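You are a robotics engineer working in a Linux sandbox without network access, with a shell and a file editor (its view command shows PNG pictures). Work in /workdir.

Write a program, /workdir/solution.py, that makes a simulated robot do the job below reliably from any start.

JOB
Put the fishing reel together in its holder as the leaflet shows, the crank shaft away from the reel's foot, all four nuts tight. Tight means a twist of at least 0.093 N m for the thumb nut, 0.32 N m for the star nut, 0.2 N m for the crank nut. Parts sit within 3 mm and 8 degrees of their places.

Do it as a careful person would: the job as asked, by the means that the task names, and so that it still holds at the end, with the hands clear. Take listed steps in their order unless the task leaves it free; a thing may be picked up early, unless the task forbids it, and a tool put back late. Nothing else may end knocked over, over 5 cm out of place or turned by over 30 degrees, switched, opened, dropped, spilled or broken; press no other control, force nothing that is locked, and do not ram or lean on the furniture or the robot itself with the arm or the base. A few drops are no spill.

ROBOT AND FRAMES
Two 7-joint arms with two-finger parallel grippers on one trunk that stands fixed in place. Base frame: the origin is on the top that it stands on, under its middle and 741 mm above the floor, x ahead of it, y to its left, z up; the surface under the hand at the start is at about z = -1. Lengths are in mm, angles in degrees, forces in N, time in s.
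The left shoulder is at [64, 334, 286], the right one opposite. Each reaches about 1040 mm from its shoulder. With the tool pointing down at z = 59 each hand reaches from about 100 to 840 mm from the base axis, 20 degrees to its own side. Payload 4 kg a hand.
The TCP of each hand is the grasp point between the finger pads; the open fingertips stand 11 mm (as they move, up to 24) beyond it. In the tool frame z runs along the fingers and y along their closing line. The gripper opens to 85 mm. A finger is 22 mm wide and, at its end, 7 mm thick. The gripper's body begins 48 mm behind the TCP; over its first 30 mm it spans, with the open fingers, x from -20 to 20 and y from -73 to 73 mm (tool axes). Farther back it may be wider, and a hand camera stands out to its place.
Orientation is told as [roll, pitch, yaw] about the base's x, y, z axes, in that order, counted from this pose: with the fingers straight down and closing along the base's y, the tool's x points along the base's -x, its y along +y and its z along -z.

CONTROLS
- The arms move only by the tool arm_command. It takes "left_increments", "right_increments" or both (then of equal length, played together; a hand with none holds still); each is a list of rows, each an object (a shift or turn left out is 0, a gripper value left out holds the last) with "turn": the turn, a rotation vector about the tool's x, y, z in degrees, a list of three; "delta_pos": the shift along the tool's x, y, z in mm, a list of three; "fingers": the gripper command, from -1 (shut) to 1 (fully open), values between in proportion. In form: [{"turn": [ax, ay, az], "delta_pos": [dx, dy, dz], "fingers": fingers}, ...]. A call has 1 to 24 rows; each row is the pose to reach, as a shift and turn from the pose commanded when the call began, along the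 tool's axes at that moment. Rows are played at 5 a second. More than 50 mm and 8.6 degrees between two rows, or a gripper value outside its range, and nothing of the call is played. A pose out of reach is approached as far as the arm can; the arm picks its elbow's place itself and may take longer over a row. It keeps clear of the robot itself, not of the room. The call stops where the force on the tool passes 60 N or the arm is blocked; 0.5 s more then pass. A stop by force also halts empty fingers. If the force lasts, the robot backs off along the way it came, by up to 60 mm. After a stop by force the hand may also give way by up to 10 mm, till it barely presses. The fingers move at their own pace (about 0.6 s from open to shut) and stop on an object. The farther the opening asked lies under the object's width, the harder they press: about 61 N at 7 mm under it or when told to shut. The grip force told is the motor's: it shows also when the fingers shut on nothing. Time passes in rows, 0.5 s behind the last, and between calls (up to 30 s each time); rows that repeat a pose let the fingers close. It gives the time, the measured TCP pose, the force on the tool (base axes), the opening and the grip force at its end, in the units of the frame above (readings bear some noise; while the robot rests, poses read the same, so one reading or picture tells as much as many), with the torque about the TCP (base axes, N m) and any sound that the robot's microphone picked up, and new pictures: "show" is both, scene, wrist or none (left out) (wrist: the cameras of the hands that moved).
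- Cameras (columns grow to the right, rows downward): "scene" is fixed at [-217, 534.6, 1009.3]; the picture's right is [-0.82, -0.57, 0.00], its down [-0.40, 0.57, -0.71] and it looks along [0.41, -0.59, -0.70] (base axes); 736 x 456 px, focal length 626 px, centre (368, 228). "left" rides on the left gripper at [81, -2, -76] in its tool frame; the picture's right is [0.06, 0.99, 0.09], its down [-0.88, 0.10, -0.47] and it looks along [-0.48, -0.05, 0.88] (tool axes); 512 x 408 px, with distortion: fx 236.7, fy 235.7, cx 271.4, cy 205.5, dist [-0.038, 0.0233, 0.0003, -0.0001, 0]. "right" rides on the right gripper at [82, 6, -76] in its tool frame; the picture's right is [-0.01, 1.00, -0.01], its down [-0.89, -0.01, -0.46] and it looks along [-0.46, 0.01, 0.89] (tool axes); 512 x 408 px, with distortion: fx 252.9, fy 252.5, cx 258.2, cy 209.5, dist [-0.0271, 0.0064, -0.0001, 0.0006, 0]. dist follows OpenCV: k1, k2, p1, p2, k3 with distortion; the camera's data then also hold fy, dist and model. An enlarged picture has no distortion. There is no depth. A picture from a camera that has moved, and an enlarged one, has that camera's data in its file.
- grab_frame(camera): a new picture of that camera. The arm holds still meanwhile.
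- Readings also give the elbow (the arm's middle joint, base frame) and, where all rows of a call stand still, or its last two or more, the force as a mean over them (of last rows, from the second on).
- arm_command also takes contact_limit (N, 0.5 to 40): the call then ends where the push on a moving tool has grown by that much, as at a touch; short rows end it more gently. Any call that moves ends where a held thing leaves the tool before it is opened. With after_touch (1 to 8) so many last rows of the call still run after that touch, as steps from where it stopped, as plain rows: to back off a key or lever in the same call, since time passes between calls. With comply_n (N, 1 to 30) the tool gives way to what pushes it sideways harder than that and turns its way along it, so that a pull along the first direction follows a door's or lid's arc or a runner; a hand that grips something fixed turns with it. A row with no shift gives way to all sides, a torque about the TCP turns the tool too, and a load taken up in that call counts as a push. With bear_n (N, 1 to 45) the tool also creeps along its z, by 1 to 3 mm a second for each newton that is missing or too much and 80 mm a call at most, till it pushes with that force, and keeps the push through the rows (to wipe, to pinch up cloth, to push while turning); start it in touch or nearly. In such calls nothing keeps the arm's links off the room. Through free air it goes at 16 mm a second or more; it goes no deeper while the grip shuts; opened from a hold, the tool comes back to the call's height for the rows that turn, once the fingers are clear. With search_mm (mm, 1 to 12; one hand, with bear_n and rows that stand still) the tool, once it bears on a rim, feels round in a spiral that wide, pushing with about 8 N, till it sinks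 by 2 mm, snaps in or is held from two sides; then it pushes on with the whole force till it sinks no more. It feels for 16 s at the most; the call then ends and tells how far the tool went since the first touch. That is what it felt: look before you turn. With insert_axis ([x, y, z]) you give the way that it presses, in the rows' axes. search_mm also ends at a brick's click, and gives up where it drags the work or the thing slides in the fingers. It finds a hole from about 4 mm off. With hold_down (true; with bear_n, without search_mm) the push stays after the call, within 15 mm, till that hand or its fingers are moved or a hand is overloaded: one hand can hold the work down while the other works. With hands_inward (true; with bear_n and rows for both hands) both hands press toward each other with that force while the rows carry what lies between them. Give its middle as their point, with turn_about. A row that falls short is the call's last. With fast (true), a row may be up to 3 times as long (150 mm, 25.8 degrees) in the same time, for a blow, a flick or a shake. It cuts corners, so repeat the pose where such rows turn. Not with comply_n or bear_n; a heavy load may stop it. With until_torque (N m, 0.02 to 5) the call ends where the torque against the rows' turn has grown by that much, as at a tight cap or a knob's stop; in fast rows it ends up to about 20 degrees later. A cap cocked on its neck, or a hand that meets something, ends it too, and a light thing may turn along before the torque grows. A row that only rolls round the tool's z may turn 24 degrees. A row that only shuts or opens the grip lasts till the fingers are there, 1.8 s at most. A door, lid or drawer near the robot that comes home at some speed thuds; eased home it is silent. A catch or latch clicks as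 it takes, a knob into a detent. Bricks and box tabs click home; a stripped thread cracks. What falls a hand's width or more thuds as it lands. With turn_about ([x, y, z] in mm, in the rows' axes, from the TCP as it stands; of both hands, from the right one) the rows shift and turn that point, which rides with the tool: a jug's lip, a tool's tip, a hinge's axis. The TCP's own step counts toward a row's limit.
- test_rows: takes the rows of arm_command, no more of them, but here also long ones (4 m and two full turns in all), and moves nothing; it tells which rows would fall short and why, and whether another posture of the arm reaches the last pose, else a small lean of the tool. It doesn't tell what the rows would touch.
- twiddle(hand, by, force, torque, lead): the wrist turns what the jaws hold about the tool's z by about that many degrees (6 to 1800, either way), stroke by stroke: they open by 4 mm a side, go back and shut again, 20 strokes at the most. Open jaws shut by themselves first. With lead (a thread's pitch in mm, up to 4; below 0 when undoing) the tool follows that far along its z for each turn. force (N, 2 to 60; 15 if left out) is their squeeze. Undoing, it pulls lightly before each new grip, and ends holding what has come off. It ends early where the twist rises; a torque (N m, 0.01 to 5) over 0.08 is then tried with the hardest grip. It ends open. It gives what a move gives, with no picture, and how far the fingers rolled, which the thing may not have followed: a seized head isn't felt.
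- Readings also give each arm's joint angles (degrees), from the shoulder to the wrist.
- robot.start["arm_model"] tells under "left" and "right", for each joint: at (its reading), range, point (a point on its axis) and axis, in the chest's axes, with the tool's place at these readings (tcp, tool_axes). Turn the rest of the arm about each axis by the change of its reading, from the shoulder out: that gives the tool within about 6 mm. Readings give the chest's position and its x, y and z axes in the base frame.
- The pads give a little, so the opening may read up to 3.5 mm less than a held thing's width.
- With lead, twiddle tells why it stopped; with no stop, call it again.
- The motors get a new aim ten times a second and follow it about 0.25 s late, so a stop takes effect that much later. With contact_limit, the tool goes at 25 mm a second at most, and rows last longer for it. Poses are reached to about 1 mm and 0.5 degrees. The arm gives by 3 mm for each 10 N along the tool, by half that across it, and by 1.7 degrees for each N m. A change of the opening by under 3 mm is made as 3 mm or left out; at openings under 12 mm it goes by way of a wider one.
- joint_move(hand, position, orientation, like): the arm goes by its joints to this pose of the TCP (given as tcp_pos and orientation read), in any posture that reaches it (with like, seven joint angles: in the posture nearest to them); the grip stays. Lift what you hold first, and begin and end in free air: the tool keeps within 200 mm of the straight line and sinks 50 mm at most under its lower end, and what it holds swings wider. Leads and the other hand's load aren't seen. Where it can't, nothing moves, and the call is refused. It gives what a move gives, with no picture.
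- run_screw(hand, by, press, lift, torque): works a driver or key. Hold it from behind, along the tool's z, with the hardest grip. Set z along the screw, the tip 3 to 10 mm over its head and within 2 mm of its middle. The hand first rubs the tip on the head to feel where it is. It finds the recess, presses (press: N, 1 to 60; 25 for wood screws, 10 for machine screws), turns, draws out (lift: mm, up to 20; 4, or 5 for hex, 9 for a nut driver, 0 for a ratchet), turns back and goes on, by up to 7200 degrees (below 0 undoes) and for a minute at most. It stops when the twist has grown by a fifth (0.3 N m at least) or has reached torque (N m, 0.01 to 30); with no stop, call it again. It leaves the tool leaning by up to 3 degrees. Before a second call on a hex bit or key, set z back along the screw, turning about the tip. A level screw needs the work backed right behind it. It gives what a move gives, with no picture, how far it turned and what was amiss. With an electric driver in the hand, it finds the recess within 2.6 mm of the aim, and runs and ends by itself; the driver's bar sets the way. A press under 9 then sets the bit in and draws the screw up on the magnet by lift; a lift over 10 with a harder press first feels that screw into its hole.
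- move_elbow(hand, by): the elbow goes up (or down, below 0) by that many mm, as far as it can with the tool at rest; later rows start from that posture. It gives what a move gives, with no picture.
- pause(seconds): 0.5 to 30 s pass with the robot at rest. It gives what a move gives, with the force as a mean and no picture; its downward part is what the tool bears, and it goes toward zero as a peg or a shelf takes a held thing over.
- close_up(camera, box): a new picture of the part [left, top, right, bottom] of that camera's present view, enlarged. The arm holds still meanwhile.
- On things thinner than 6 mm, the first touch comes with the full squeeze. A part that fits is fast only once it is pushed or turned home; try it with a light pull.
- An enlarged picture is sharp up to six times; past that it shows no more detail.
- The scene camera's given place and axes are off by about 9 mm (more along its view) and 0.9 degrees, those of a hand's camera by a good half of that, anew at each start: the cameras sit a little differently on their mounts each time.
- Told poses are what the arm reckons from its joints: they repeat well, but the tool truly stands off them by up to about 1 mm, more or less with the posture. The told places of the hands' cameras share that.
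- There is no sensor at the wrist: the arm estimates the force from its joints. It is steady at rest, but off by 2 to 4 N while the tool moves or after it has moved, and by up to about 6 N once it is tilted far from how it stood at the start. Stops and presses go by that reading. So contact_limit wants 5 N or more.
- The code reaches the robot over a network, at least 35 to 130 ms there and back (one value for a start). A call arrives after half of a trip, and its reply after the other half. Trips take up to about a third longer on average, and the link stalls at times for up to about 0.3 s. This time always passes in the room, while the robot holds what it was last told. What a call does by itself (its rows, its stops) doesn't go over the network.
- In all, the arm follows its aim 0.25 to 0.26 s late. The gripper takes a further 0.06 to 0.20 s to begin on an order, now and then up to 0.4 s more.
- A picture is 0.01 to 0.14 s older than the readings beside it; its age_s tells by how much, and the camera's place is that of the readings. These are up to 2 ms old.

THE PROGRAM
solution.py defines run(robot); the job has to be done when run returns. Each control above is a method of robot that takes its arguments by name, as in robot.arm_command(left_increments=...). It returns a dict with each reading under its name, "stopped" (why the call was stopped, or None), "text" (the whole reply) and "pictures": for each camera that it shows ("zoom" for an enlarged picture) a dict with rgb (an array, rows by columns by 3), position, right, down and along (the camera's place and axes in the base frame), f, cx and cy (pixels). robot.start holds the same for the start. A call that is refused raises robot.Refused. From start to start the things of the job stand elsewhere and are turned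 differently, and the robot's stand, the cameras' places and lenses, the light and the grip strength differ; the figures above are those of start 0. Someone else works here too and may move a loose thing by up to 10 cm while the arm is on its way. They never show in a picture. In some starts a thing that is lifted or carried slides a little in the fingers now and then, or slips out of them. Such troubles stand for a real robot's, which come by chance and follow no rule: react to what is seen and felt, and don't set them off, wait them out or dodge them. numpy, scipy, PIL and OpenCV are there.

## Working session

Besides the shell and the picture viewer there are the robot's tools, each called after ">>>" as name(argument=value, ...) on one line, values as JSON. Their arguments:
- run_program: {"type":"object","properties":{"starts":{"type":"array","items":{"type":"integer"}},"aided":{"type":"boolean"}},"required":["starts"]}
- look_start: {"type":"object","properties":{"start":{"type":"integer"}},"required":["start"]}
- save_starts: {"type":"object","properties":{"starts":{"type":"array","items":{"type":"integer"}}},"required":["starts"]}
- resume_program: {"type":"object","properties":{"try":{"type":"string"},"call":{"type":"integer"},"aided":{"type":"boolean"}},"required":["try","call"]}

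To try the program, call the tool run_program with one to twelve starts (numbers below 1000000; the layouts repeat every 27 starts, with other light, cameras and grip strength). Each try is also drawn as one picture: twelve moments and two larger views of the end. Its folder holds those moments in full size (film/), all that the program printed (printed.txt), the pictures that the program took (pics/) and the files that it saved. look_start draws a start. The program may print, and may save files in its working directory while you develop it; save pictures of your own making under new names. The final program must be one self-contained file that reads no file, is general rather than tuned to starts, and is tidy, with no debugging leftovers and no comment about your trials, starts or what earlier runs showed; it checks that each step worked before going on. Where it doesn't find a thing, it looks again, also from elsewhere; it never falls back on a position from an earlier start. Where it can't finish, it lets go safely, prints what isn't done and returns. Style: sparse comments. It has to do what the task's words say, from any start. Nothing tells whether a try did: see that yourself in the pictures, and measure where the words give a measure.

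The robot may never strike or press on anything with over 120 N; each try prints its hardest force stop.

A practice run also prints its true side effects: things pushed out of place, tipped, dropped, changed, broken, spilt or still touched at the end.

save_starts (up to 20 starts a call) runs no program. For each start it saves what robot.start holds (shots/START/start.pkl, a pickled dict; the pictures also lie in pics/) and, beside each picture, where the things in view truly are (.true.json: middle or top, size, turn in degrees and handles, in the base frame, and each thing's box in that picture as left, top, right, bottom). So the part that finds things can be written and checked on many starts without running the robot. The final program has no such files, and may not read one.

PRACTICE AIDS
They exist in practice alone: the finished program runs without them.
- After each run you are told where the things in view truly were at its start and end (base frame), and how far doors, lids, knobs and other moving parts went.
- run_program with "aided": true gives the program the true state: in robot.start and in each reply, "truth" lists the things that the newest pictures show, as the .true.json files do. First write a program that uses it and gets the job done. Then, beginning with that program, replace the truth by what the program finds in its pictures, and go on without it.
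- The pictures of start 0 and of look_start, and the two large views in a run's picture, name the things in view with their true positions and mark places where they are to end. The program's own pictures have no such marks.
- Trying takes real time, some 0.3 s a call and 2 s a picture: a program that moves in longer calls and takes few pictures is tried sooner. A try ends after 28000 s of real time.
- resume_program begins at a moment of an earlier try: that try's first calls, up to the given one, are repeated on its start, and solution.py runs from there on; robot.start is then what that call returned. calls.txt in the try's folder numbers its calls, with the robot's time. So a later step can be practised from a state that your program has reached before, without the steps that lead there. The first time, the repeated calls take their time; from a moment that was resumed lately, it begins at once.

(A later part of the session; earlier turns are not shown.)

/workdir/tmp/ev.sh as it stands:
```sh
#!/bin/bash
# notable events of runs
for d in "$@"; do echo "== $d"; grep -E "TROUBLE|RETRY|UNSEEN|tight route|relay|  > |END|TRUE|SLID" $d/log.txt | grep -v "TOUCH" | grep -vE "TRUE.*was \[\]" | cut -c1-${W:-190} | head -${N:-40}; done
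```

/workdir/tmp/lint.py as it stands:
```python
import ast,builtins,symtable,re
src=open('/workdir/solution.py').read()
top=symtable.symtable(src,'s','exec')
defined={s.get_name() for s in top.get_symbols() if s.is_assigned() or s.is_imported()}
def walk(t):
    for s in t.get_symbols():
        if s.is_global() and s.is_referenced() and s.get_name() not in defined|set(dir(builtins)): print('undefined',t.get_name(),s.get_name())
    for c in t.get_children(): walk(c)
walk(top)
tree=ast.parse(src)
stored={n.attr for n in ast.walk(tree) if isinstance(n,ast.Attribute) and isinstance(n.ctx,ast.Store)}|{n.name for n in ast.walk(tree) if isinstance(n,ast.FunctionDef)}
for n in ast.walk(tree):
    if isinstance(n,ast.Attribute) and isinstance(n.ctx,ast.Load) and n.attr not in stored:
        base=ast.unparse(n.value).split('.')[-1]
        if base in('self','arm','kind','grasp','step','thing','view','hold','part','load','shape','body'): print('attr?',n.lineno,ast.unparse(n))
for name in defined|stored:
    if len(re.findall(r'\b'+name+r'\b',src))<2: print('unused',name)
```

>>> run_program(starts=[1,3,4,5,7,14], aided=true)

```text
start 1: the program ran to its end; ended at 1565 s after 1113 calls; force stops 0; side effects: none; picture: runs/022_start1/film.png
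truly, at the start (base frame, mm): spacer pillar middle [359.0, 39.0, 17.0], turned 14.0 degrees; spacer pillar middle [507.0, -66.0, 17.0], turned 1.0 degrees; spacer pillar middle [465.0, -66.0, 17.0], turned 77.0 degrees; line spool middle [165.0, -122.0, 30.0], turned 64.0 degrees; bridge plate middle [49.0, -182.0, 29.0], turned 40.0 degrees; small gear middle [233.0, -208.0, 3.0], turned 59.0 degrees; large gear middle [303.0, 94.0, 2.0], turned 142.0 degrees; drag collar middle [493.0, -140.0, 7.0], turned -22.0 degrees; gear cover middle [562.0, -345.0, 11.0], turned -115.0 degrees; double crank middle [411.0, -192.0, 13.0], turned -63.0 degrees; thumb nut middle [142.0, 78.0, 4.0], turned 138.0 degrees; thumb nut middle [374.0, 7.0, 4.0], turned -64.0 degrees; star nut middle [272.0, -373.0, 3.0], turned -18.0 degrees; crank nut middle [553.0, -136.0, 6.0], turned -25.0 degrees; leaflet middle [535.0, 164.0, 130.0], turned -43.0 degrees; reel frame middle [299.0, -76.0, 61.0], turned -46.0 degrees
truly, at the end (base frame, mm): spacer pillar middle [265.0, -104.0, 53.0], turned 56.0 degrees; spacer pillar middle [268.0, -49.0, 53.0], turned 45.0 degrees; spacer pillar middle [320.0, -108.0, 53.0], turned 42.0 degrees; line spool middle [294.0, -79.0, 56.0], turned 38.0 degrees; bridge plate middle [294.0, -78.0, 105.0], turned -48.0 degrees; large gear middle [276.0, -94.0, 83.0], turned 124.0 degrees; drag collar middle [276.0, -94.0, 97.0], turned -9.0 degrees; gear cover middle [294.0, -78.0, 92.0], turned -48.0 degrees; double crank middle [277.0, -94.0, 134.0], turned -49.0 degrees; thumb nut middle [268.0, -49.0, 104.0], turned 175.0 degrees; thumb nut middle [320.0, -108.0, 104.0], turned 86.0 degrees; star nut middle [276.0, -94.0, 113.0], turned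 63.0 degrees; crank nut middle [276.0, -94.0, 135.0], turned 85.0 degrees

start 3: the program ran to its end; ended at 1611 s after 1183 calls; force stops 0; side effects: none; picture: runs/022_start3/film.png
truly, at the start (base frame, mm): spacer pillar middle [432.0, 293.0, 16.0], turned -55.0 degrees; spacer pillar middle [570.0, -33.0, 16.0], turned 174.0 degrees; spacer pillar middle [514.0, -125.0, 16.0], turned 147.0 degrees; line spool middle [208.0, 127.0, 31.0], turned -41.0 degrees; small gear middle [479.0, -344.0, 2.0], turned 158.0 degrees; large gear middle [370.0, 285.0, 1.0], turned -70.0 degrees; drag collar middle [454.0, -190.0, 6.0], turned -138.0 degrees; gear cover middle [380.0, -342.0, 10.0], turned -132.0 degrees; double crank middle [527.0, -253.0, 12.0], turned -77.0 degrees; thumb nut middle [496.0, -75.0, 3.0], turned -128.0 degrees; thumb nut middle [551.0, -119.0, 3.0], turned 46.0 degrees; star nut middle [515.0, 68.0, 2.0], turned -5.0 degrees; crank nut middle [285.0, -266.0, 5.0], turned 76.0 degrees; float carton middle [663.0, 384.0, 46.0], turned 52.0 degrees; reel frame middle [372.0, -44.0, 60.0], turned -89.0 degrees; spool block middle [437.0, 206.0, 9.0], turned -147.0 degrees
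truly, at the end (base frame, mm): spacer pillar middle [328.0, -41.0, 52.0], turned -102.0 degrees; spacer pillar middle [366.0, -81.0, 52.0], turned -98.0 degrees; spacer pillar middle [368.0, -3.0, 52.0], turned 177.0 degrees; line spool middle [367.0, -42.0, 55.0], turned -28.0 degrees; bridge plate middle [368.0, -42.0, 104.0], turned -92.0 degrees; large gear middle [344.0, -41.0, 82.0], turned -128.0 degrees; drag collar middle [344.0, -41.0, 96.0], turned -154.0 degrees; gear cover middle [367.0, -42.0, 91.0], turned -92.0 degrees; double crank middle [344.0, -41.0, 133.0], turned 87.0 degrees; thumb nut middle [368.0, -3.0, 103.0], turned 1.0 degrees; thumb nut middle [366.0, -81.0, 103.0], turned 54.0 degrees; star nut middle [344.0, -41.0, 112.0], turned 62.0 degrees; crank nut middle [344.0, -41.0, 134.0], turned 172.0 degrees
Trying anew: the thumb nut has moved.

start 4: the program ran to its end; ended at 1837 s after 1289 calls; force stops 0; side effects: none; picture: runs/022_start4/film.png
truly, at the start (base frame, mm): spacer pillar middle [419.0, -200.0, -3.0], turned -93.0 degrees; spacer pillar middle [184.0, -247.0, 11.0], turned -176.0 degrees; spacer pillar middle [317.0, -305.0, 11.0], turned -21.0 degrees; line spool middle [471.0, -244.0, 26.0], turned 24.0 degrees; bridge plate middle [136.0, 53.0, 23.0], turned 88.0 degrees; small gear middle [226.0, 9.0, -3.0], turned -68.0 degrees; large gear middle [394.0, -395.0, -4.0], turned 75.0 degrees; drag collar middle [384.0, -480.0, 1.0], turned 1.0 degrees; gear cover middle [267.0, -526.0, 5.0], turned -96.0 degrees; double crank middle [444.0, -556.0, 7.0], turned -79.0 degrees; thumb nut middle [233.0, -55.0, -2.0], turned -90.0 degrees; thumb nut middle [145.0, -326.0, -2.0],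 turned 160.0 degrees; star nut middle [347.0, -363.0, -3.0], turned -31.0 degrees; crank nut middle [355.0, -121.0, 0.0], turned -95.0 degrees; fishing line carton middle [610.0, -702.0, 141.0], turned -12.0 degrees; spool block middle [410.0, -22.0, 4.0], turned -72.0 degrees
truly, at the end (base frame, mm): spacer pillar middle [283.0, -191.0, 47.0], turned 47.0 degrees; spacer pillar middle [337.0, -184.0, 47.0], turned 145.0 degrees; spacer pillar middle [289.0, -245.0, 47.0], turned 16.0 degrees; line spool middle [313.0, -215.0, 50.0], turned 93.0 degrees; bridge plate middle [313.0, -215.0, 99.0], turned -128.0 degrees; large gear middle [294.0, -199.0, 78.0], turned 58.0 degrees; drag collar middle [294.0, -200.0, 92.0], turned -8.0 degrees; gear cover middle [313.0, -214.0, 87.0], turned -128.0 degrees; double crank middle [295.0, -200.0, 129.0], turned 49.0 degrees; thumb nut middle [289.0, -246.0, 98.0], turned 80.0 degrees; star nut middle [295.0, -200.0, 107.0], turned -41.0 degrees; crank nut middle [295.0, -200.0, 130.0], turned 97.0 degrees
Trying anew: the left arm was held up on its way.
Trying anew: the star nut did not come up.

start 5: the program ran to its end; ended at 2041 s after 1421 calls; force stops 0; side effects: none; picture: runs/022_start5/film.png
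truly, at the start (base frame, mm): spacer pillar middle [496.0, -284.0, 14.0], turned -152.0 degrees; spacer pillar middle [483.0, -14.0, 0.0], turned -137.0 degrees; spacer pillar middle [319.0, -120.0, 14.0], turned 53.0 degrees; line spool middle [426.0, -289.0, 29.0], turned 93.0 degrees; bridge plate middle [196.0, 75.0, 26.0], turned 96.0 degrees; small gear middle [423.0, -168.0, 0.0], turned 8.0 degrees; large gear middle [456.0, 18.0, -2.0], turned -49.0 degrees; drag collar middle [224.0, -36.0, 3.0], turned 4.0 degrees; gear cover middle [167.0, -539.0, 7.0], turned 51.0 degrees; double crank middle [292.0, -388.0, 9.0], turned -18.0 degrees; thumb nut middle [174.0, -223.0, 1.0], turned -34.0 degrees; thumb nut middle [447.0, -399.0, 1.0], turned -94.0 degrees; star nut middle [257.0, -449.0, 0.0], turned -154.0 degrees; crank nut middle [359.0, -444.0, 2.0], turned -128.0 degrees; fishing line carton middle [639.0, -693.0, 144.0], turned 161.0 degrees; leaflet middle [624.0, -193.0, 126.0], turned -84.0 degrees
truly, at the end (base frame, mm): spacer pillar middle [284.0, -284.0, 50.0], turned 44.0 degrees; spacer pillar middle [245.0, -245.0, 50.0], turned 9.0 degrees; spacer pillar middle [283.0, -205.0, 50.0], turned 38.0 degrees; line spool middle [284.0, -245.0, 53.0], turned -176.0 degrees; bridge plate middle [284.0, -244.0, 102.0], turned -89.0 degrees; small gear middle [284.0, -245.0, 82.0], turned 36.0 degrees; large gear middle [260.0, -245.0, 80.0], turned -3.0 degrees; drag collar middle [260.0, -245.0, 94.0], turned 65.0 degrees; gear cover middle [283.0, -244.0, 89.0], turned -89.0 degrees; double crank middle [260.0, -245.0, 131.0], turned 91.0 degrees; thumb nut middle [284.0, -284.0, 100.0], turned 8.0 degrees; thumb nut middle [284.0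, -206.0, 101.0], turned 28.0 degrees; star nut middle [260.0, -245.0, 110.0], turned -50.0 degrees; crank nut middle [260.0, -245.0, 132.0], turned -32.0 degrees
Trying anew: the thumb nut has moved.

start 7: the program ran to its end; ended at 1097 s after 765 calls; force stops 0; side effects: none; picture: runs/022_start7/film.png
truly, at the start (base frame, mm): spacer pillar middle [378.0, -235.0, 11.0], turned 15.0 degrees; spacer pillar middle [358.0, -369.0, 11.0], turned -135.0 degrees; spacer pillar middle [79.0, -251.0, 11.0], turned -161.0 degrees; line spool middle [125.0, -192.0, 26.0], turned 63.0 degrees; bridge plate middle [149.0, -30.0, 23.0], turned 27.0 degrees; small gear middle [147.0, -321.0, -3.0], turned -114.0 degrees; large gear middle [264.0, 21.0, -5.0], turned -162.0 degrees; drag collar middle [259.0, -441.0, 0.0], turned 20.0 degrees; gear cover middle [198.0, -515.0, 4.0], turned -50.0 degrees; double crank middle [433.0, -513.0, 6.0], turned -39.0 degrees; thumb nut middle [247.0, -396.0, -2.0], turned -148.0 degrees; thumb nut middle [198.0, -413.0, -2.0], turned -76.0 degrees; star nut middle [429.0, -256.0, -3.0], turned 165.0 degrees; spool block middle [364.0, -85.0, 4.0], turned -137.0 degrees; fishing line carton middle [526.0, -764.0, 141.0], turned -176.0 degrees; leaflet middle [589.0, -225.0, 123.0], turned -96.0 degrees
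truly, at the end (base frame, mm): spacer pillar middle [243.0, -224.0, 47.0], turned -19.0 degrees; spacer pillar middle [236.0, -301.0, 47.0], turned -125.0 degrees; bridge plate middle [239.0, -262.0, 99.0], turned -95.0 degrees; large gear middle [264.0, 21.0, -5.0], turned -162.0 degrees; drag collar middle [259.0, -441.0, 0.0], turned 20.0 degrees; gear cover middle [198.0, -515.0, 4.0], turned -50.0 degrees; double crank middle [433.0, -513.0, 6.0], turned -39.0 degrees; thumb nut middle [220.0, -122.0, -2.0], turned -80.0 degrees; thumb nut middle [180.0, -82.0, -2.0], turned -120.0 degrees; star nut middle [429.0, -256.0, -3.0], turned 165.0 degrees; crank nut middle [80.0, -182.0, -1.0], turned 131.0 degrees
Trying anew: the fingers met something beside the crank nut.
Trying anew: the small gear cannot be gripped where it is.
Trying anew: the small gear cannot be gripped where it is.
Trying anew: the small gear cannot be gripped where it is.
Trying anew: the small gear cannot be gripped where it is.
Stopped: the small gear cannot be gripped where it is. Not fitted: small gear, large gear, drag collar, gear cover, thumb nut, thumb nut, star nut, crank, crank nut.

start 14: the program ran to its end; ended at 1800 s after 1184 calls; force stops 0; side effects: none; picture: runs/022_start14/film.png
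truly, at the start (base frame, mm): spacer pillar middle [336.0, 101.0, 11.0], turned -62.0 degrees; spacer pillar middle [503.0, 127.0, 11.0], turned -81.0 degrees; spacer pillar middle [461.0, 249.0, 11.0], turned -65.0 degrees; line spool middle [167.0, 245.0, 26.0], turned -114.0 degrees; bridge plate middle [377.0, 333.0, 23.0], turned 59.0 degrees; small gear middle [357.0, 121.0, -3.0], turned 49.0 degrees; large gear middle [425.0, 19.0, -5.0], turned 2.0 degrees; drag collar middle [-80.0, -84.0, 0.0], turned -131.0 degrees; gear cover middle [78.0, -124.0, 4.0], turned -143.0 degrees; double crank middle [359.0, -58.0, 6.0], turned 145.0 degrees; thumb nut middle [388.0, 39.0, -2.0], turned -139.0 degrees; thumb nut middle [74.0, 76.0, -2.0], turned 49.0 degrees; star nut middle [113.0, 178.0, -3.0], turned 29.0 degrees; crank nut middle [115.0, -246.0, -1.0], turned 73.0 degrees; leaflet middle [462.0, -216.0, 123.0], turned -133.0 degrees; spool block middle [496.0, 194.0, 4.0], turned -173.0 degrees
truly, at the end (base frame, mm): spacer pillar middle [283.0, 78.0, 47.0], turned -55.0 degrees; spacer pillar middle [225.0, 26.0, 46.0], turned -52.0 degrees; line spool middle [254.0, 52.0, 50.0], turned -72.0 degrees; bridge plate middle [253.0, 52.0, 98.0], turned -138.0 degrees; small gear middle [254.0, 52.0, 78.0], turned -43.0 degrees; drag collar middle [238.0, 70.0, 91.0], turned 31.0 degrees; gear cover middle [254.0, 52.0, 86.0], turned -138.0 degrees; double crank middle [237.0, 70.0, 128.0], turned 42.0 degrees; thumb nut middle [283.0, 78.0, 98.0], turned -69.0 degrees; thumb nut middle [225.0, 26.0, 97.0], turned 116.0 degrees; star nut middle [237.0, 70.0, 106.0], turned 132.0 degrees; crank nut middle [237.0, 70.0, 129.0], turned -3.0 degrees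; fishing line carton middle [138.0, -519.0, 31.0], turned -120.0 degrees
Trying anew: the drag collar has moved.
```

```bash
cd /workdir
W=170 N=28 tmp/ev.sh runs/022_start{1,3,4}
```

```text
== runs/022_start1
[210 232]       TRUE spacer pillar [268. -52. 143.] yaw 45.0 tilt 0 was [[316.0, -42.0, 143.0]]
[219 239]       TRUE spacer pillar [268. -52.  57.] yaw 45.0 tilt 0 was [[316.0, -42.0, 143.0], [268.0, -52.0, 143.0]]
[222 247]       TRUE spacer pillar [268. -52.  53.] yaw 45.0 tilt 0 was [[268.0, -52.0, 143.0], [268.0, -52.0, 57.0]]
[260 300]       TRUE spacer pillar [370. -99. 143.] yaw 57.0 tilt 0 was [[316.0, -42.0, 143.0]]
[261 301]       TRUE spacer pillar [ 323. -107.  143.] yaw 47.0 tilt 0 was [[268.0, -52.0, 143.0], [370.0, -99.0, 143.0]]
[270 308]       TRUE spacer pillar [ 323. -108.   58.] yaw 45.0 tilt 0 was [[370.0, -99.0, 143.0], [323.0, -107.0, 143.0]]
[272 316]   SLID pillar 0.69 0.64 [-0.09  0.01 -1.54  0.14  0.07 -0.16]
[273 316]       TRUE spacer pillar [ 323. -108.   53.] yaw 45.0 tilt 0 was [[323.0, -107.0, 143.0], [323.0, -108.0, 58.0]]
[292 338]       TRUE spacer pillar [301. -67. 142.] yaw 46.0 tilt 0 was [[323.0, -108.0, 58.0], [323.0, -108.0, 53.0]]
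[293 341]       TRUE spacer pillar [ 268. -106.  142.] yaw 58.0 tilt 0 was [[323.0, -108.0, 53.0], [301.0, -67.0, 142.0]]
[297 343]       TRUE spacer pillar [ 269. -107.   74.] yaw 58.0 tilt 0 was [[301.0, -67.0, 142.0], [268.0, -106.0, 142.0]]
[305 354]       TRUE spacer pillar [ 268. -107.   53.] yaw 59.0 tilt 0 was [[268.0, -106.0, 142.0], [269.0, -107.0, 74.0]]
[309 359]  plan left spool [ 165.02 -122.51   28.94] slant 21.02 spin 53.93 tilt 9.02 later 0 open 20 cost 5.13 relay
[336 405]       TRUE line spool [147. 194. 112.] yaw 43.0 tilt 5 was [[154.0, 86.0, 120.0], [139.0, 209.0, 115.0]]
[338 410]       TRUE line spool [214. 148. 113.] yaw 39.0 tilt 0 was [[139.0, 209.0, 115.0], [147.0, 194.0, 112.0]]
[341 416]       TRUE line spool [468.  11.  91.] yaw 39.0 tilt 1 was [[474.0, 26.0, 112.0]]
[342 416]       TRUE line spool [457. -21.  51.] yaw 42.0 tilt 0 was [[474.0, 26.0, 112.0], [468.0, 11.0, 91.0]]
[344 419]   SLID spool 0.48 0.55 [-0.51  0.08  4.22 -0.12  0.72 -0.14]
[345 419]       TRUE line spool [456. -21.  34.] yaw 42.0 tilt 0 was [[468.0, 11.0, 91.0], [457.0, -21.0, 51.0]]
[376 456]       TRUE line spool [296. -79. 157.] yaw 42.0 tilt 0 was [[350.0, -67.0, 159.0]]
[380 458]       TRUE line spool [296. -80.  74.] yaw 42.0 tilt 0 was [[350.0, -67.0, 159.0], [296.0, -79.0, 157.0]]
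[383 462]       TRUE line spool [296. -80.  69.] yaw 42.0 tilt 0 was [[296.0, -79.0, 157.0], [296.0, -80.0, 74.0]]
[384 463]       TRUE line spool [296. -80.  56.] yaw 42.0 tilt 0 was [[296.0, -80.0, 74.0], [296.0, -80.0, 69.0]]
[390 472]  plan left bridge plate [  48.64 -182.69   28.81] slant 0.26 spin 180 tilt -11.74 later 0 open 22 cost 5.66 relay
[405 494]       TRUE bridge plate [  32. -188.  109.] yaw 41.0 tilt 1 was [[49.0, -182.0, 29.0]]
[408 501]       TRUE bridge plate [ 161. -160.  109.] yaw -20.0 tilt 1 was [[159.0, -167.0, 116.0]]
[409 502]       TRUE bridge plate [ 146. -161.   90.] yaw -23.0 tilt 1 was [[159.0, -167.0, 116.0], [161.0, -160.0, 109.0]]
[410 503]       TRUE bridge plate [ 115. -159.   53.] yaw -30.0 tilt 1 was [[161.0, -160.0, 109.0], [146.0, -161.0, 90.0]]
== runs/022_start3
[251 279]       TRUE spacer pillar [367.  -5. 142.] yaw 179.0 tilt 0 was [[412.0, -32.0, 141.0]]
[260 287]       TRUE spacer pillar [368.  -5.  56.] yaw 179.0 tilt 0 was [[412.0, -32.0, 141.0], [367.0, -5.0, 142.0]]
[263 294]       TRUE spacer pillar [368.  -5.  52.] yaw 179.0 tilt 0 was [[367.0, -5.0, 142.0], [368.0, -5.0, 56.0]]
[284 321]       TRUE spacer pillar [418. -64. 142.] yaw -118.0 tilt 0 was [[412.0, -32.0, 141.0], [367.0, -5.0, 142.0]]
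[295 333]       TRUE spacer pillar [370. -83.  57.] yaw -95.0 tilt 1 was [[368.0, -5.0, 52.0], [418.0, -64.0, 142.0]]
[298 341]       TRUE spacer pillar [370. -83.  52.] yaw -95.0 tilt 0 was [[418.0, -64.0, 142.0], [370.0, -83.0, 57.0]]
[329 381]       TRUE spacer pillar [331. -45. 177.] yaw -99.0 tilt 0 was [[367.0, -5.0, 142.0], [418.0, -64.0, 142.0]]
[330 384]       TRUE spacer pillar [330. -44. 142.] yaw -99.0 tilt 0 was [[370.0, -83.0, 52.0], [331.0, -45.0, 177.0]]
[334 386]       TRUE spacer pillar [329. -44.  74.] yaw -99.0 tilt 0 was [[331.0, -45.0, 177.0], [330.0, -44.0, 142.0]]
[342 397]       TRUE spacer pillar [330. -44.  52.] yaw -99.0 tilt 0 was [[330.0, -44.0, 142.0], [329.0, -44.0, 74.0]]
[376 447]       TRUE line spool [368. -43. 157.] yaw -26.0 tilt 0 was [[343.0, -1.0, 156.0]]
[380 450]       TRUE line spool [369. -43.  73.] yaw -26.0 tilt 0 was [[343.0, -1.0, 156.0], [368.0, -43.0, 157.0]]
[383 454]       TRUE line spool [369. -43.  68.] yaw -25.0 tilt 0 was [[368.0, -43.0, 157.0], [369.0, -43.0, 73.0]]
[384 455]       TRUE line spool [369. -43.  55.] yaw -25.0 tilt 0 was [[369.0, -43.0, 73.0], [369.0, -43.0, 68.0]]
[417 507]       TRUE bridge plate [171. -16. 193.] yaw -23.0 tilt 0 was [[136.0, -62.0, 175.0]]
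[420 519]       TRUE bridge plate [395. -10. 179.] yaw -95.0 tilt 1 was [[425.0, 45.0, 217.0]]
[421 520]       TRUE bridge plate [370. -43. 154.] yaw -89.0 tilt 0 was [[281.0, -65.0, 169.0], [395.0, -10.0, 179.0]]
[430 528]       TRUE bridge plate [369. -44. 108.] yaw -89.0 tilt 0 was [[395.0, -10.0, 179.0], [370.0, -43.0, 154.0]]
[433 533]       TRUE bridge plate [369. -44. 104.] yaw -89.0 tilt 0 was [[370.0, -43.0, 154.0], [369.0, -44.0, 108.0]]
[468 584]       TRUE small gear [368. -44. 156.] yaw 157.0 tilt 0 was [[405.0, -90.0, 156.0]]
[472 586]       TRUE small gear [369. -44. 104.] yaw 156.0 tilt 0 was [[405.0, -90.0, 156.0], [368.0, -44.0, 156.0]]
[478 595]       TRUE small gear [369. -44.  84.] yaw 156.0 tilt 0 was [[368.0, -44.0, 156.0], [369.0, -44.0, 104.0]]
[502 626]       TRUE large gear [345. -44. 153.] yaw -127.0 tilt 0 was [[361.0, 6.0, 155.0]]
[511 633]       TRUE large gear [345. -44.  85.] yaw -127.0 tilt 0 was [[361.0, 6.0, 155.0], [345.0, -44.0, 153.0]]
[536 666]       TRUE drag collar [344. -45. 159.] yaw -152.0 tilt 0 was [[383.0, -80.0, 160.0]]
[545 673]       TRUE drag collar [346. -43. 100.] yaw -152.0 tilt 0 was [[383.0, -80.0, 160.0], [344.0, -45.0, 159.0]]
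[571 708]       TRUE gear cover [370. -44. 164.] yaw -89.0 tilt 0 was [[369.0, -43.0, 199.0]]
[575 710]       TRUE gear cover [369. -44. 129.] yaw -89.0 tilt 0 was [[369.0, -43.0, 199.0], [370.0, -44.0, 164.0]]
== runs/022_start4
[294 320]       TRUE spacer pillar [ 282. -189.  137.] yaw 144.0 tilt 0 was [[218.0, -220.0, 137.0]]
[295 323]       TRUE spacer pillar [ 373. -142.  145.] yaw 145.0 tilt 0 was [[282.0, -189.0, 137.0]]
[296 324]       TRUE spacer pillar [ 336. -183.  137.] yaw 150.0 tilt 0 was [[282.0, -189.0, 137.0], [373.0, -142.0, 145.0]]
[305 331]       TRUE spacer pillar [ 334. -182.   51.] yaw 151.0 tilt 0 was [[373.0, -142.0, 145.0], [336.0, -183.0, 137.0]]
[308 340]       TRUE spacer pillar [ 334. -182.   47.] yaw 151.0 tilt 0 was [[336.0, -183.0, 137.0], [334.0, -182.0, 51.0]]
[329 363]       TRUE spacer pillar [ 300. -267.  138.] yaw 7.0 tilt 0 was [[282.0, -189.0, 137.0], [336.0, -183.0, 137.0]]
[339 372]       TRUE spacer pillar [ 292. -248.   51.] yaw 21.0 tilt 1 was [[334.0, -182.0, 47.0], [300.0, -267.0, 138.0]]
[342 380]       TRUE spacer pillar [ 292. -248.   47.] yaw 22.0 tilt 0 was [[300.0, -267.0, 138.0], [292.0, -248.0, 51.0]]
[346 386]  plan left pillar [ 419.85 -201.41   -2.97] slant 90.01 spin 90.0 tilt -90.01 later 90.01 open 26 cost 29.8 relay
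[350 392]       TRUE line spool [ 433. -300.   26.] yaw 23.0 tilt 19 was [[471.0, -244.0, 26.0]]
[351 393]       TRUE line spool [ 428. -306.   25.] yaw 23.0 tilt 22 was [[471.0, -244.0, 26.0], [433.0, -300.0, 26.0]]
[367 421]       TRUE spacer pillar [ 422. -174.  145.] yaw -75.0 tilt 91 was [[373.0, -142.0, 145.0], [336.0, -183.0, 137.0]]
[368 423]       TRUE spacer pillar [ 226. -195.  151.] yaw 172.0 tilt 89 was [[282.0, -189.0, 137.0], [300.0, -267.0, 138.0]]
[370 430]       TRUE spacer pillar [ 182. -175.  122.] yaw 131.0 tilt 90 was [[282.0, -189.0, 137.0], [226.0, -195.0, 151.0]]
[370 430]       TRUE line spool [ 426. -310.   25.] yaw 23.0 tilt 21 was [[433.0, -300.0, 26.0], [428.0, -306.0, 25.0]]
[371 432]       TRUE spacer pillar [ 158. -176.   72.] yaw 126.0 tilt 90 was [[226.0, -195.0, 151.0], [182.0, -175.0, 122.0]]
[372 433]       TRUE spacer pillar [ 133. -175.   21.] yaw 121.0 tilt 90 was [[184.0, -247.0, 11.0], [158.0, -176.0, 72.0]]
[377 440]       TRUE spacer pillar [ 134. -177.   -3.] yaw 120.0 tilt 90 was [[158.0, -176.0, 72.0], [133.0, -175.0, 21.0]]
[378 443]  plan left pillar [ 133.48 -174.87   -2.96] slant 90.01 spin 90.0 tilt -45.01 later 0 open 26 cost 9.88 relay
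[392 459]       TRUE line spool [ 423. -313.   25.] yaw 23.0 tilt 22 was [[428.0, -306.0, 25.0], [426.0, -310.0, 25.0]]
[396 474]       TRUE spacer pillar [ 132. -155.   36.] yaw -117.0 tilt 180 was [[133.0, -175.0, 21.0], [134.0, -177.0, -3.0]]
[399 476]       TRUE spacer pillar [ 132. -155.   16.] yaw -117.0 tilt 180 was [[134.0, -177.0, -3.0], [132.0, -155.0, 36.0]]
[413 497]       TRUE spacer pillar [ 133. -156.   11.] yaw -117.0 tilt 180 was [[132.0, -155.0, 36.0], [132.0, -155.0, 16.0]]
[413 497]       TRUE line spool [ 421. -317.   25.] yaw 23.0 tilt 21 was [[426.0, -310.0, 25.0], [423.0, -313.0, 25.0]]
[419 503]       TRUE spacer pillar [ 216. -185.   11.] yaw -94.0 tilt 180 was [[132.0, -155.0, 16.0], [133.0, -156.0, 11.0]]
[419 505]     > heard: thud | stopped (left hand): the held thing left the tool; the commanded pose is now the measured one
[420 506]   TROUBLE the left arm was held up on its way
[442 526]       TRUE line spool [ 418. -320.   25.] yaw 23.0 tilt 22 was [[423.0, -313.0, 25.0], [421.0, -317.0, 25.0]]
```

```bash
cd /workdir && W=170 N=34 tmp/ev.sh runs/022_start{5,7,14}
```

```text
== runs/022_start5
[259 277]       TRUE spacer pillar [ 282. -208.  140.] yaw 41.0 tilt 0 was [[302.0, -164.0, 139.0]]
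[268 284]       TRUE spacer pillar [ 282. -208.   53.] yaw 41.0 tilt 0 was [[302.0, -164.0, 139.0], [282.0, -208.0, 140.0]]
[275 298]  plan left pillar [ 496.62 -283.23   14.1 ] slant 0.05 spin 165 tilt 11.99 later 0 open 26 cost 6.53 relay
[291 317]       TRUE spacer pillar [ 442. -241.   94.] yaw 177.0 tilt 6 was [[496.0, -284.0, 14.0]]
[292 319]       TRUE spacer pillar [ 361. -177.   94.] yaw 129.0 tilt 8 was [[282.0, -208.0, 53.0], [442.0, -241.0, 94.0]]
[293 323]       TRUE spacer pillar [ 264. -108.   94.] yaw 73.0 tilt 0 was [[302.0, -164.0, 139.0], [282.0, -208.0, 53.0]]
[294 327]       TRUE spacer pillar [ 265. -107.   39.] yaw 73.0 tilt 0 was [[282.0, -208.0, 53.0], [264.0, -108.0, 94.0]]
[299 333]       TRUE spacer pillar [ 264. -108.   14.] yaw 73.0 tilt 0 was [[264.0, -108.0, 94.0], [265.0, -107.0, 39.0]]
[316 357]       TRUE spacer pillar [ 283. -235.  139.] yaw 54.0 tilt 0 was [[282.0, -208.0, 53.0], [361.0, -177.0, 94.0]]
[317 359]       TRUE spacer pillar [ 286. -285.  140.] yaw 47.0 tilt 0 was [[282.0, -208.0, 140.0], [283.0, -235.0, 139.0]]
[326 367]       TRUE spacer pillar [ 286. -285.   53.] yaw 47.0 tilt 0 was [[283.0, -235.0, 139.0], [286.0, -285.0, 140.0]]
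[333 380]  plan right pillar [483.37 -13.25  -0.27] slant 90.01 spin 270.0 tilt -45.01 later 0 open 26 cost 12.71 relay
[367 426]       TRUE spacer pillar [282. -94.  94.] yaw 64.0 tilt 168 was [[265.0, -107.0, 39.0], [264.0, -108.0, 14.0]]
[372 438]       TRUE spacer pillar [ 265. -106.   19.] yaw 75.0 tilt 179 was [[264.0, -108.0, 14.0], [282.0, -94.0, 94.0]]
[410 491]       TRUE spacer pillar [ 255. -201.  140.] yaw 47.0 tilt 180 was [[283.0, -235.0, 139.0], [286.0, -285.0, 140.0]]
[411 493]       TRUE spacer pillar [ 245. -248.  139.] yaw 33.0 tilt 180 was [[286.0, -285.0, 53.0], [255.0, -201.0, 140.0]]
[415 495]       TRUE spacer pillar [ 246. -248.   72.] yaw 33.0 tilt 180 was [[255.0, -201.0, 140.0], [245.0, -248.0, 139.0]]
[423 506]       TRUE spacer pillar [ 246. -249.   50.] yaw 33.0 tilt 180 was [[245.0, -248.0, 139.0], [246.0, -248.0, 72.0]]
[462 561]       TRUE line spool [ 284. -246.  154.] yaw -173.0 tilt 1 was [[309.0, -249.0, 155.0]]
[466 564]       TRUE line spool [ 284. -246.   71.] yaw -173.0 tilt 1 was [[309.0, -249.0, 155.0], [284.0, -246.0, 154.0]]
[469 567]       TRUE line spool [ 284. -247.   66.] yaw -173.0 tilt 1 was [[284.0, -246.0, 154.0], [284.0, -246.0, 71.0]]
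[470 569]       TRUE line spool [ 285. -247.   53.] yaw -173.0 tilt 1 was [[284.0, -246.0, 71.0], [284.0, -247.0, 66.0]]
[498 609]       TRUE bridge plate [ 294. -219.  152.] yaw -71.0 tilt 0 was [[297.0, -110.0, 152.0]]
[508 619]       TRUE bridge plate [ 285. -247.  106.] yaw -87.0 tilt 0 was [[294.0, -219.0, 152.0]]
[511 624]       TRUE bridge plate [ 285. -247.  102.] yaw -87.0 tilt 0 was [[294.0, -219.0, 152.0], [285.0, -247.0, 106.0]]
[548 672]       TRUE small gear [ 333. -224.  154.] yaw 28.0 tilt 0 was [[423.0, -168.0, 154.0]]
[549 674]       TRUE small gear [ 286. -246.  153.] yaw 39.0 tilt 0 was [[333.0, -224.0, 154.0]]
[553 676]       TRUE small gear [ 285. -246.  102.] yaw 39.0 tilt 0 was [[333.0, -224.0, 154.0], [286.0, -246.0, 153.0]]
[559 686]       TRUE small gear [ 285. -247.   82.] yaw 39.0 tilt 0 was [[286.0, -246.0, 153.0], [285.0, -246.0, 102.0]]
[581 714]       TRUE large gear [ 262. -248.  152.] yaw -1.0 tilt 0 was [[307.0, -210.0, 152.0]]
[590 722]       TRUE large gear [ 261. -248.   84.] yaw -1.0 tilt 0 was [[307.0, -210.0, 152.0], [262.0, -248.0, 152.0]]
[593 728]       TRUE large gear [ 262. -249.   80.] yaw -1.0 tilt 0 was [[262.0, -248.0, 152.0], [261.0, -248.0, 84.0]]
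[617 760]       TRUE drag collar [ 261. -249.  158.] yaw 68.0 tilt 0 was [[255.0, -194.0, 156.0]]
[626 767]       TRUE drag collar [ 262. -248.   97.] yaw 68.0 tilt 0 was [[255.0, -194.0, 156.0], [261.0, -249.0, 158.0]]
== runs/022_start7
[285 326]       TRUE spacer pillar [ 243. -223.  138.] yaw -19.0 tilt 0 was [[295.0, -231.0, 139.0]]
[294 334]       TRUE spacer pillar [ 242. -223.   51.] yaw -19.0 tilt 0 was [[295.0, -231.0, 139.0], [243.0, -223.0, 138.0]]
[297 342]       TRUE spacer pillar [ 243. -224.   47.] yaw -19.0 tilt 0 was [[243.0, -223.0, 138.0], [242.0, -223.0, 51.0]]
[301 347]  plan right pillar [ 359.54 -369.04   10.89] slant 0.2 spin 165 tilt -11.97 later 0 open 26 cost 5.52 relay
[337 406]       TRUE spacer pillar [ 219. -123.   35.] yaw -90.0 tilt 0 was [[243.0, -224.0, 47.0], [219.0, -121.0, 91.0]]
[342 413]       TRUE spacer pillar [ 219. -122.   11.] yaw -90.0 tilt 0 was [[219.0, -121.0, 91.0], [219.0, -123.0, 35.0]]
[372 460]       TRUE spacer pillar [ 234. -249.  136.] yaw -115.0 tilt 0 was [[242.0, -223.0, 51.0], [243.0, -224.0, 47.0]]
[373 462]       TRUE spacer pillar [ 236. -301.  137.] yaw -125.0 tilt 0 was [[243.0, -223.0, 138.0], [234.0, -249.0, 136.0]]
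[382 469]       TRUE spacer pillar [ 236. -301.   50.] yaw -125.0 tilt 0 was [[234.0, -249.0, 136.0], [236.0, -301.0, 137.0]]
[389 483]  plan left pillar [  79.67 -251.42   10.52] slant 0.07 spin 225 tilt -25.02 later 0 open 26 cost 9.69 relay
[409 512]       TRUE spacer pillar [ 152. -205.  114.] yaw -170.0 tilt 6 was [[234.0, -249.0, 136.0], [112.0, -232.0, 133.0]]
[410 514]       TRUE spacer pillar [ 195. -169.   90.] yaw 145.0 tilt 2 was [[234.0, -249.0, 136.0], [152.0, -205.0, 114.0]]
[411 518]       TRUE spacer pillar [ 165. -102.   91.] yaw 153.0 tilt 1 was [[152.0, -205.0, 114.0], [195.0, -169.0, 90.0]]
[435 547]       TRUE spacer pillar [ 209. -219.  138.] yaw 116.0 tilt 0 was [[152.0, -205.0, 114.0], [195.0, -169.0, 90.0]]
[436 549]       TRUE spacer pillar [ 201. -259.  137.] yaw 102.0 tilt 1 was [[195.0, -169.0, 90.0], [209.0, -219.0, 138.0]]
[440 551]       TRUE spacer pillar [ 201. -259.   69.] yaw 102.0 tilt 1 was [[209.0, -219.0, 138.0], [201.0, -259.0, 137.0]]
[448 563]       TRUE spacer pillar [ 201. -259.   47.] yaw 102.0 tilt 0 was [[201.0, -259.0, 137.0], [201.0, -259.0, 69.0]]
[475 603]       TRUE line spool [118.  63. 151.] yaw 16.0 tilt 0 was [[174.0, 4.0, 178.0], [136.0, 116.0, 163.0]]
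[476 606]       TRUE line spool [151. -46. 151.] yaw 32.0 tilt 1 was [[174.0, 4.0, 178.0]]
[477 608]       TRUE line spool [ 199. -180.  151.] yaw 52.0 tilt 0 was [[225.0, -166.0, 201.0]]
[478 610]       TRUE line spool [ 219. -221.  151.] yaw 40.0 tilt 0 was [[225.0, -166.0, 201.0], [199.0, -180.0, 151.0]]
[479 612]       TRUE line spool [ 240. -262.  152.] yaw 28.0 tilt 0 was [[199.0, -180.0, 151.0], [219.0, -221.0, 151.0]]
[483 614]       TRUE line spool [ 240. -262.   68.] yaw 28.0 tilt 0 was [[219.0, -221.0, 151.0], [240.0, -262.0, 152.0]]
[486 618]       TRUE line spool [ 240. -263.   62.] yaw 28.0 tilt 0 was [[240.0, -262.0, 152.0], [240.0, -262.0, 68.0]]
[487 619]       TRUE line spool [ 240. -263.   50.] yaw 28.0 tilt 0 was [[240.0, -262.0, 68.0], [240.0, -263.0, 62.0]]
[512 658]       TRUE bridge plate [ 233. -227.  147.] yaw -79.0 tilt 0 was [[217.0, -176.0, 148.0]]
[513 659]       TRUE bridge plate [ 240. -262.  147.] yaw -95.0 tilt 0 was [[217.0, -176.0, 148.0], [233.0, -227.0, 147.0]]
[522 667]       TRUE bridge plate [ 239. -262.  102.] yaw -95.0 tilt 0 was [[233.0, -227.0, 147.0], [240.0, -262.0, 147.0]]
[529 677]  plan left crank nut [ 139.11 -426.59   -1.17] slant 0.02 spin 30 tilt 25.02 later 0 open 34 cost 10.89 relay
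[536 686]  plan right crank nut [ 137.37 -426.94   11.99] slant 0.03 spin 75 tilt -44.98 later 0 open 34 cost 9.15 relay
[553 712]   tight route right 0.57 [-149.99  234.41  410.     -0.04   -0.08    0.     -0.01] [-89.44 372.14  87.3   12.08  43.35  -0.   -15.55]
[589 752]  plan right crank nut [ 136.76 -427.51    3.92] slant 156.8 spin 63.59 tilt 178.2 later 156.8 open 34 cost 28.34 relay
[601 773]     > right hand out of reach, approached as far as the arm can: row 3 (row 3: joint 4 at its end (1 is at the shoulder); short by 6.0 mm and 5.0 degrees)
[602 774]     > right hand out of reach, approached as far as the arm can: row 2 (row 2: joint 4 at its end (1 is at the shoulder); short by 5.0 mm and 3.0 degrees)
== runs/022_start14
[220 298]       TRUE spacer pillar [281.  79. 137.] yaw -52.0 tilt 0 was [[327.0, 77.0, 137.0]]
[229 305]       TRUE spacer pillar [281.  78.  51.] yaw -52.0 tilt 1 was [[327.0, 77.0, 137.0], [281.0, 79.0, 137.0]]
[232 313]       TRUE spacer pillar [280.  78.  47.] yaw -52.0 tilt 0 was [[281.0, 79.0, 137.0], [281.0, 78.0, 51.0]]
[254 340]       TRUE spacer pillar [270.  41. 136.] yaw -53.0 tilt 0 was [[281.0, 78.0, 51.0], [280.0, 78.0, 47.0]]
[255 343]       TRUE spacer pillar [225.  24. 136.] yaw -50.0 tilt 0 was [[281.0, 79.0, 137.0], [270.0, 41.0, 136.0]]
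[264 351]       TRUE spacer pillar [224.  24.  50.] yaw -50.0 tilt 0 was [[270.0, 41.0, 136.0], [225.0, 24.0, 136.0]]
[299 408]       TRUE spacer pillar [336. 101. 172.] yaw -62.0 tilt 0 was [[281.0, 79.0, 137.0], [270.0, 41.0, 136.0]]
[300 409]       TRUE spacer pillar [224.  78. 171.] yaw -78.0 tilt 1 was [[270.0, 41.0, 136.0], [225.0, 24.0, 136.0]]
[301 411]       TRUE spacer pillar [225.  78. 137.] yaw -78.0 tilt 0 was [[224.0, 24.0, 50.0], [224.0, 78.0, 171.0]]
[305 413]       TRUE spacer pillar [225.  78.  69.] yaw -78.0 tilt 0 was [[224.0, 78.0, 171.0], [225.0, 78.0, 137.0]]
[313 424]       TRUE spacer pillar [225.  79.  47.] yaw -78.0 tilt 0 was [[225.0, 78.0, 137.0], [225.0, 78.0, 69.0]]
[338 458]       TRUE line spool [257. 271. 211.] yaw -125.0 tilt 0 was [[222.0, 241.0, 174.0]]
[339 459]       TRUE line spool [300. 175. 191.] yaw -105.0 tilt 0 was [[222.0, 241.0, 174.0], [257.0, 271.0, 211.0]]
[341 465]       TRUE line spool [243.  17. 191.] yaw -77.0 tilt 0 was [[325.0, 6.0, 156.0]]
[342 466]       TRUE line spool [253.  51. 151.] yaw -70.0 tilt 0 was [[325.0, 6.0, 156.0], [243.0, 17.0, 191.0]]
[346 469]       TRUE line spool [253.  52.  67.] yaw -70.0 tilt 1 was [[253.0, 51.0, 151.0]]
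[349 473]       TRUE line spool [253.  52.  63.] yaw -70.0 tilt 1 was [[253.0, 51.0, 151.0], [253.0, 52.0, 67.0]]
[350 474]       TRUE line spool [252.  51.  50.] yaw -70.0 tilt 0 was [[253.0, 52.0, 67.0], [253.0, 52.0, 63.0]]
[393 540]       TRUE bridge plate [252.  51. 103.] yaw -136.0 tilt 0 was [[278.0, 70.0, 149.0]]
[396 546]       TRUE bridge plate [252.  51.  99.] yaw -136.0 tilt 0 was [[278.0, 70.0, 149.0], [252.0, 51.0, 103.0]]
[430 597]       TRUE small gear [269.  65. 150.] yaw -24.0 tilt 0 was [[357.0, 121.0, 151.0]]
[435 604]       TRUE small gear [252.  52.  99.] yaw -40.0 tilt 0 was [[269.0, 65.0, 150.0]]
[441 614]       TRUE small gear [252.  51.  79.] yaw -40.0 tilt 0 was [[269.0, 65.0, 150.0], [252.0, 52.0, 99.0]]
[463 646]       TRUE large gear [236.  69. 149.] yaw 162.0 tilt 1 was [[235.0, 68.0, 184.0]]
[472 656]       TRUE large gear [235.  68.  81.] yaw 161.0 tilt 1 was [[235.0, 68.0, 184.0], [236.0, 69.0, 149.0]]
[474 662]   SLID large gear 0.39 0.64 [-0.04  0.02  0.07  0.07 -0.38  0.2 ]
[475 662]       TRUE large gear [235.  69.  77.] yaw 161.0 tilt 0 was [[236.0, 69.0, 149.0], [235.0, 68.0, 81.0]]
[479 668]  plan right drag collar [-80.85 -83.43   0.15] slant 0.06 spin 45 tilt -25.05 later 0 open 29 cost 8.46 relay
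[499 697]       TRUE drag collar [ -46. -106.   81.] yaw -131.0 tilt 0 was [[-80.0, -84.0, 0.0]]
[501 700]       TRUE drag collar [ 112. -193.   80.] yaw 84.0 tilt 9 was [[67.0, -141.0, 80.0]]
[504 709]       TRUE drag collar [ 292. -128.   26.] yaw 4.0 tilt 0 was [[292.0, -128.0, 80.0]]
[509 716]       TRUE drag collar [ 292. -128.    0.] yaw 4.0 tilt 0 was [[292.0, -128.0, 80.0], [292.0, -128.0, 26.0]]
[532 754]       TRUE drag collar [ 212. -112.    0.] yaw 4.0 tilt 0 was [[292.0, -128.0, 26.0], [292.0, -128.0, 0.0]]
[533 756]   TROUBLE the drag collar has moved
```

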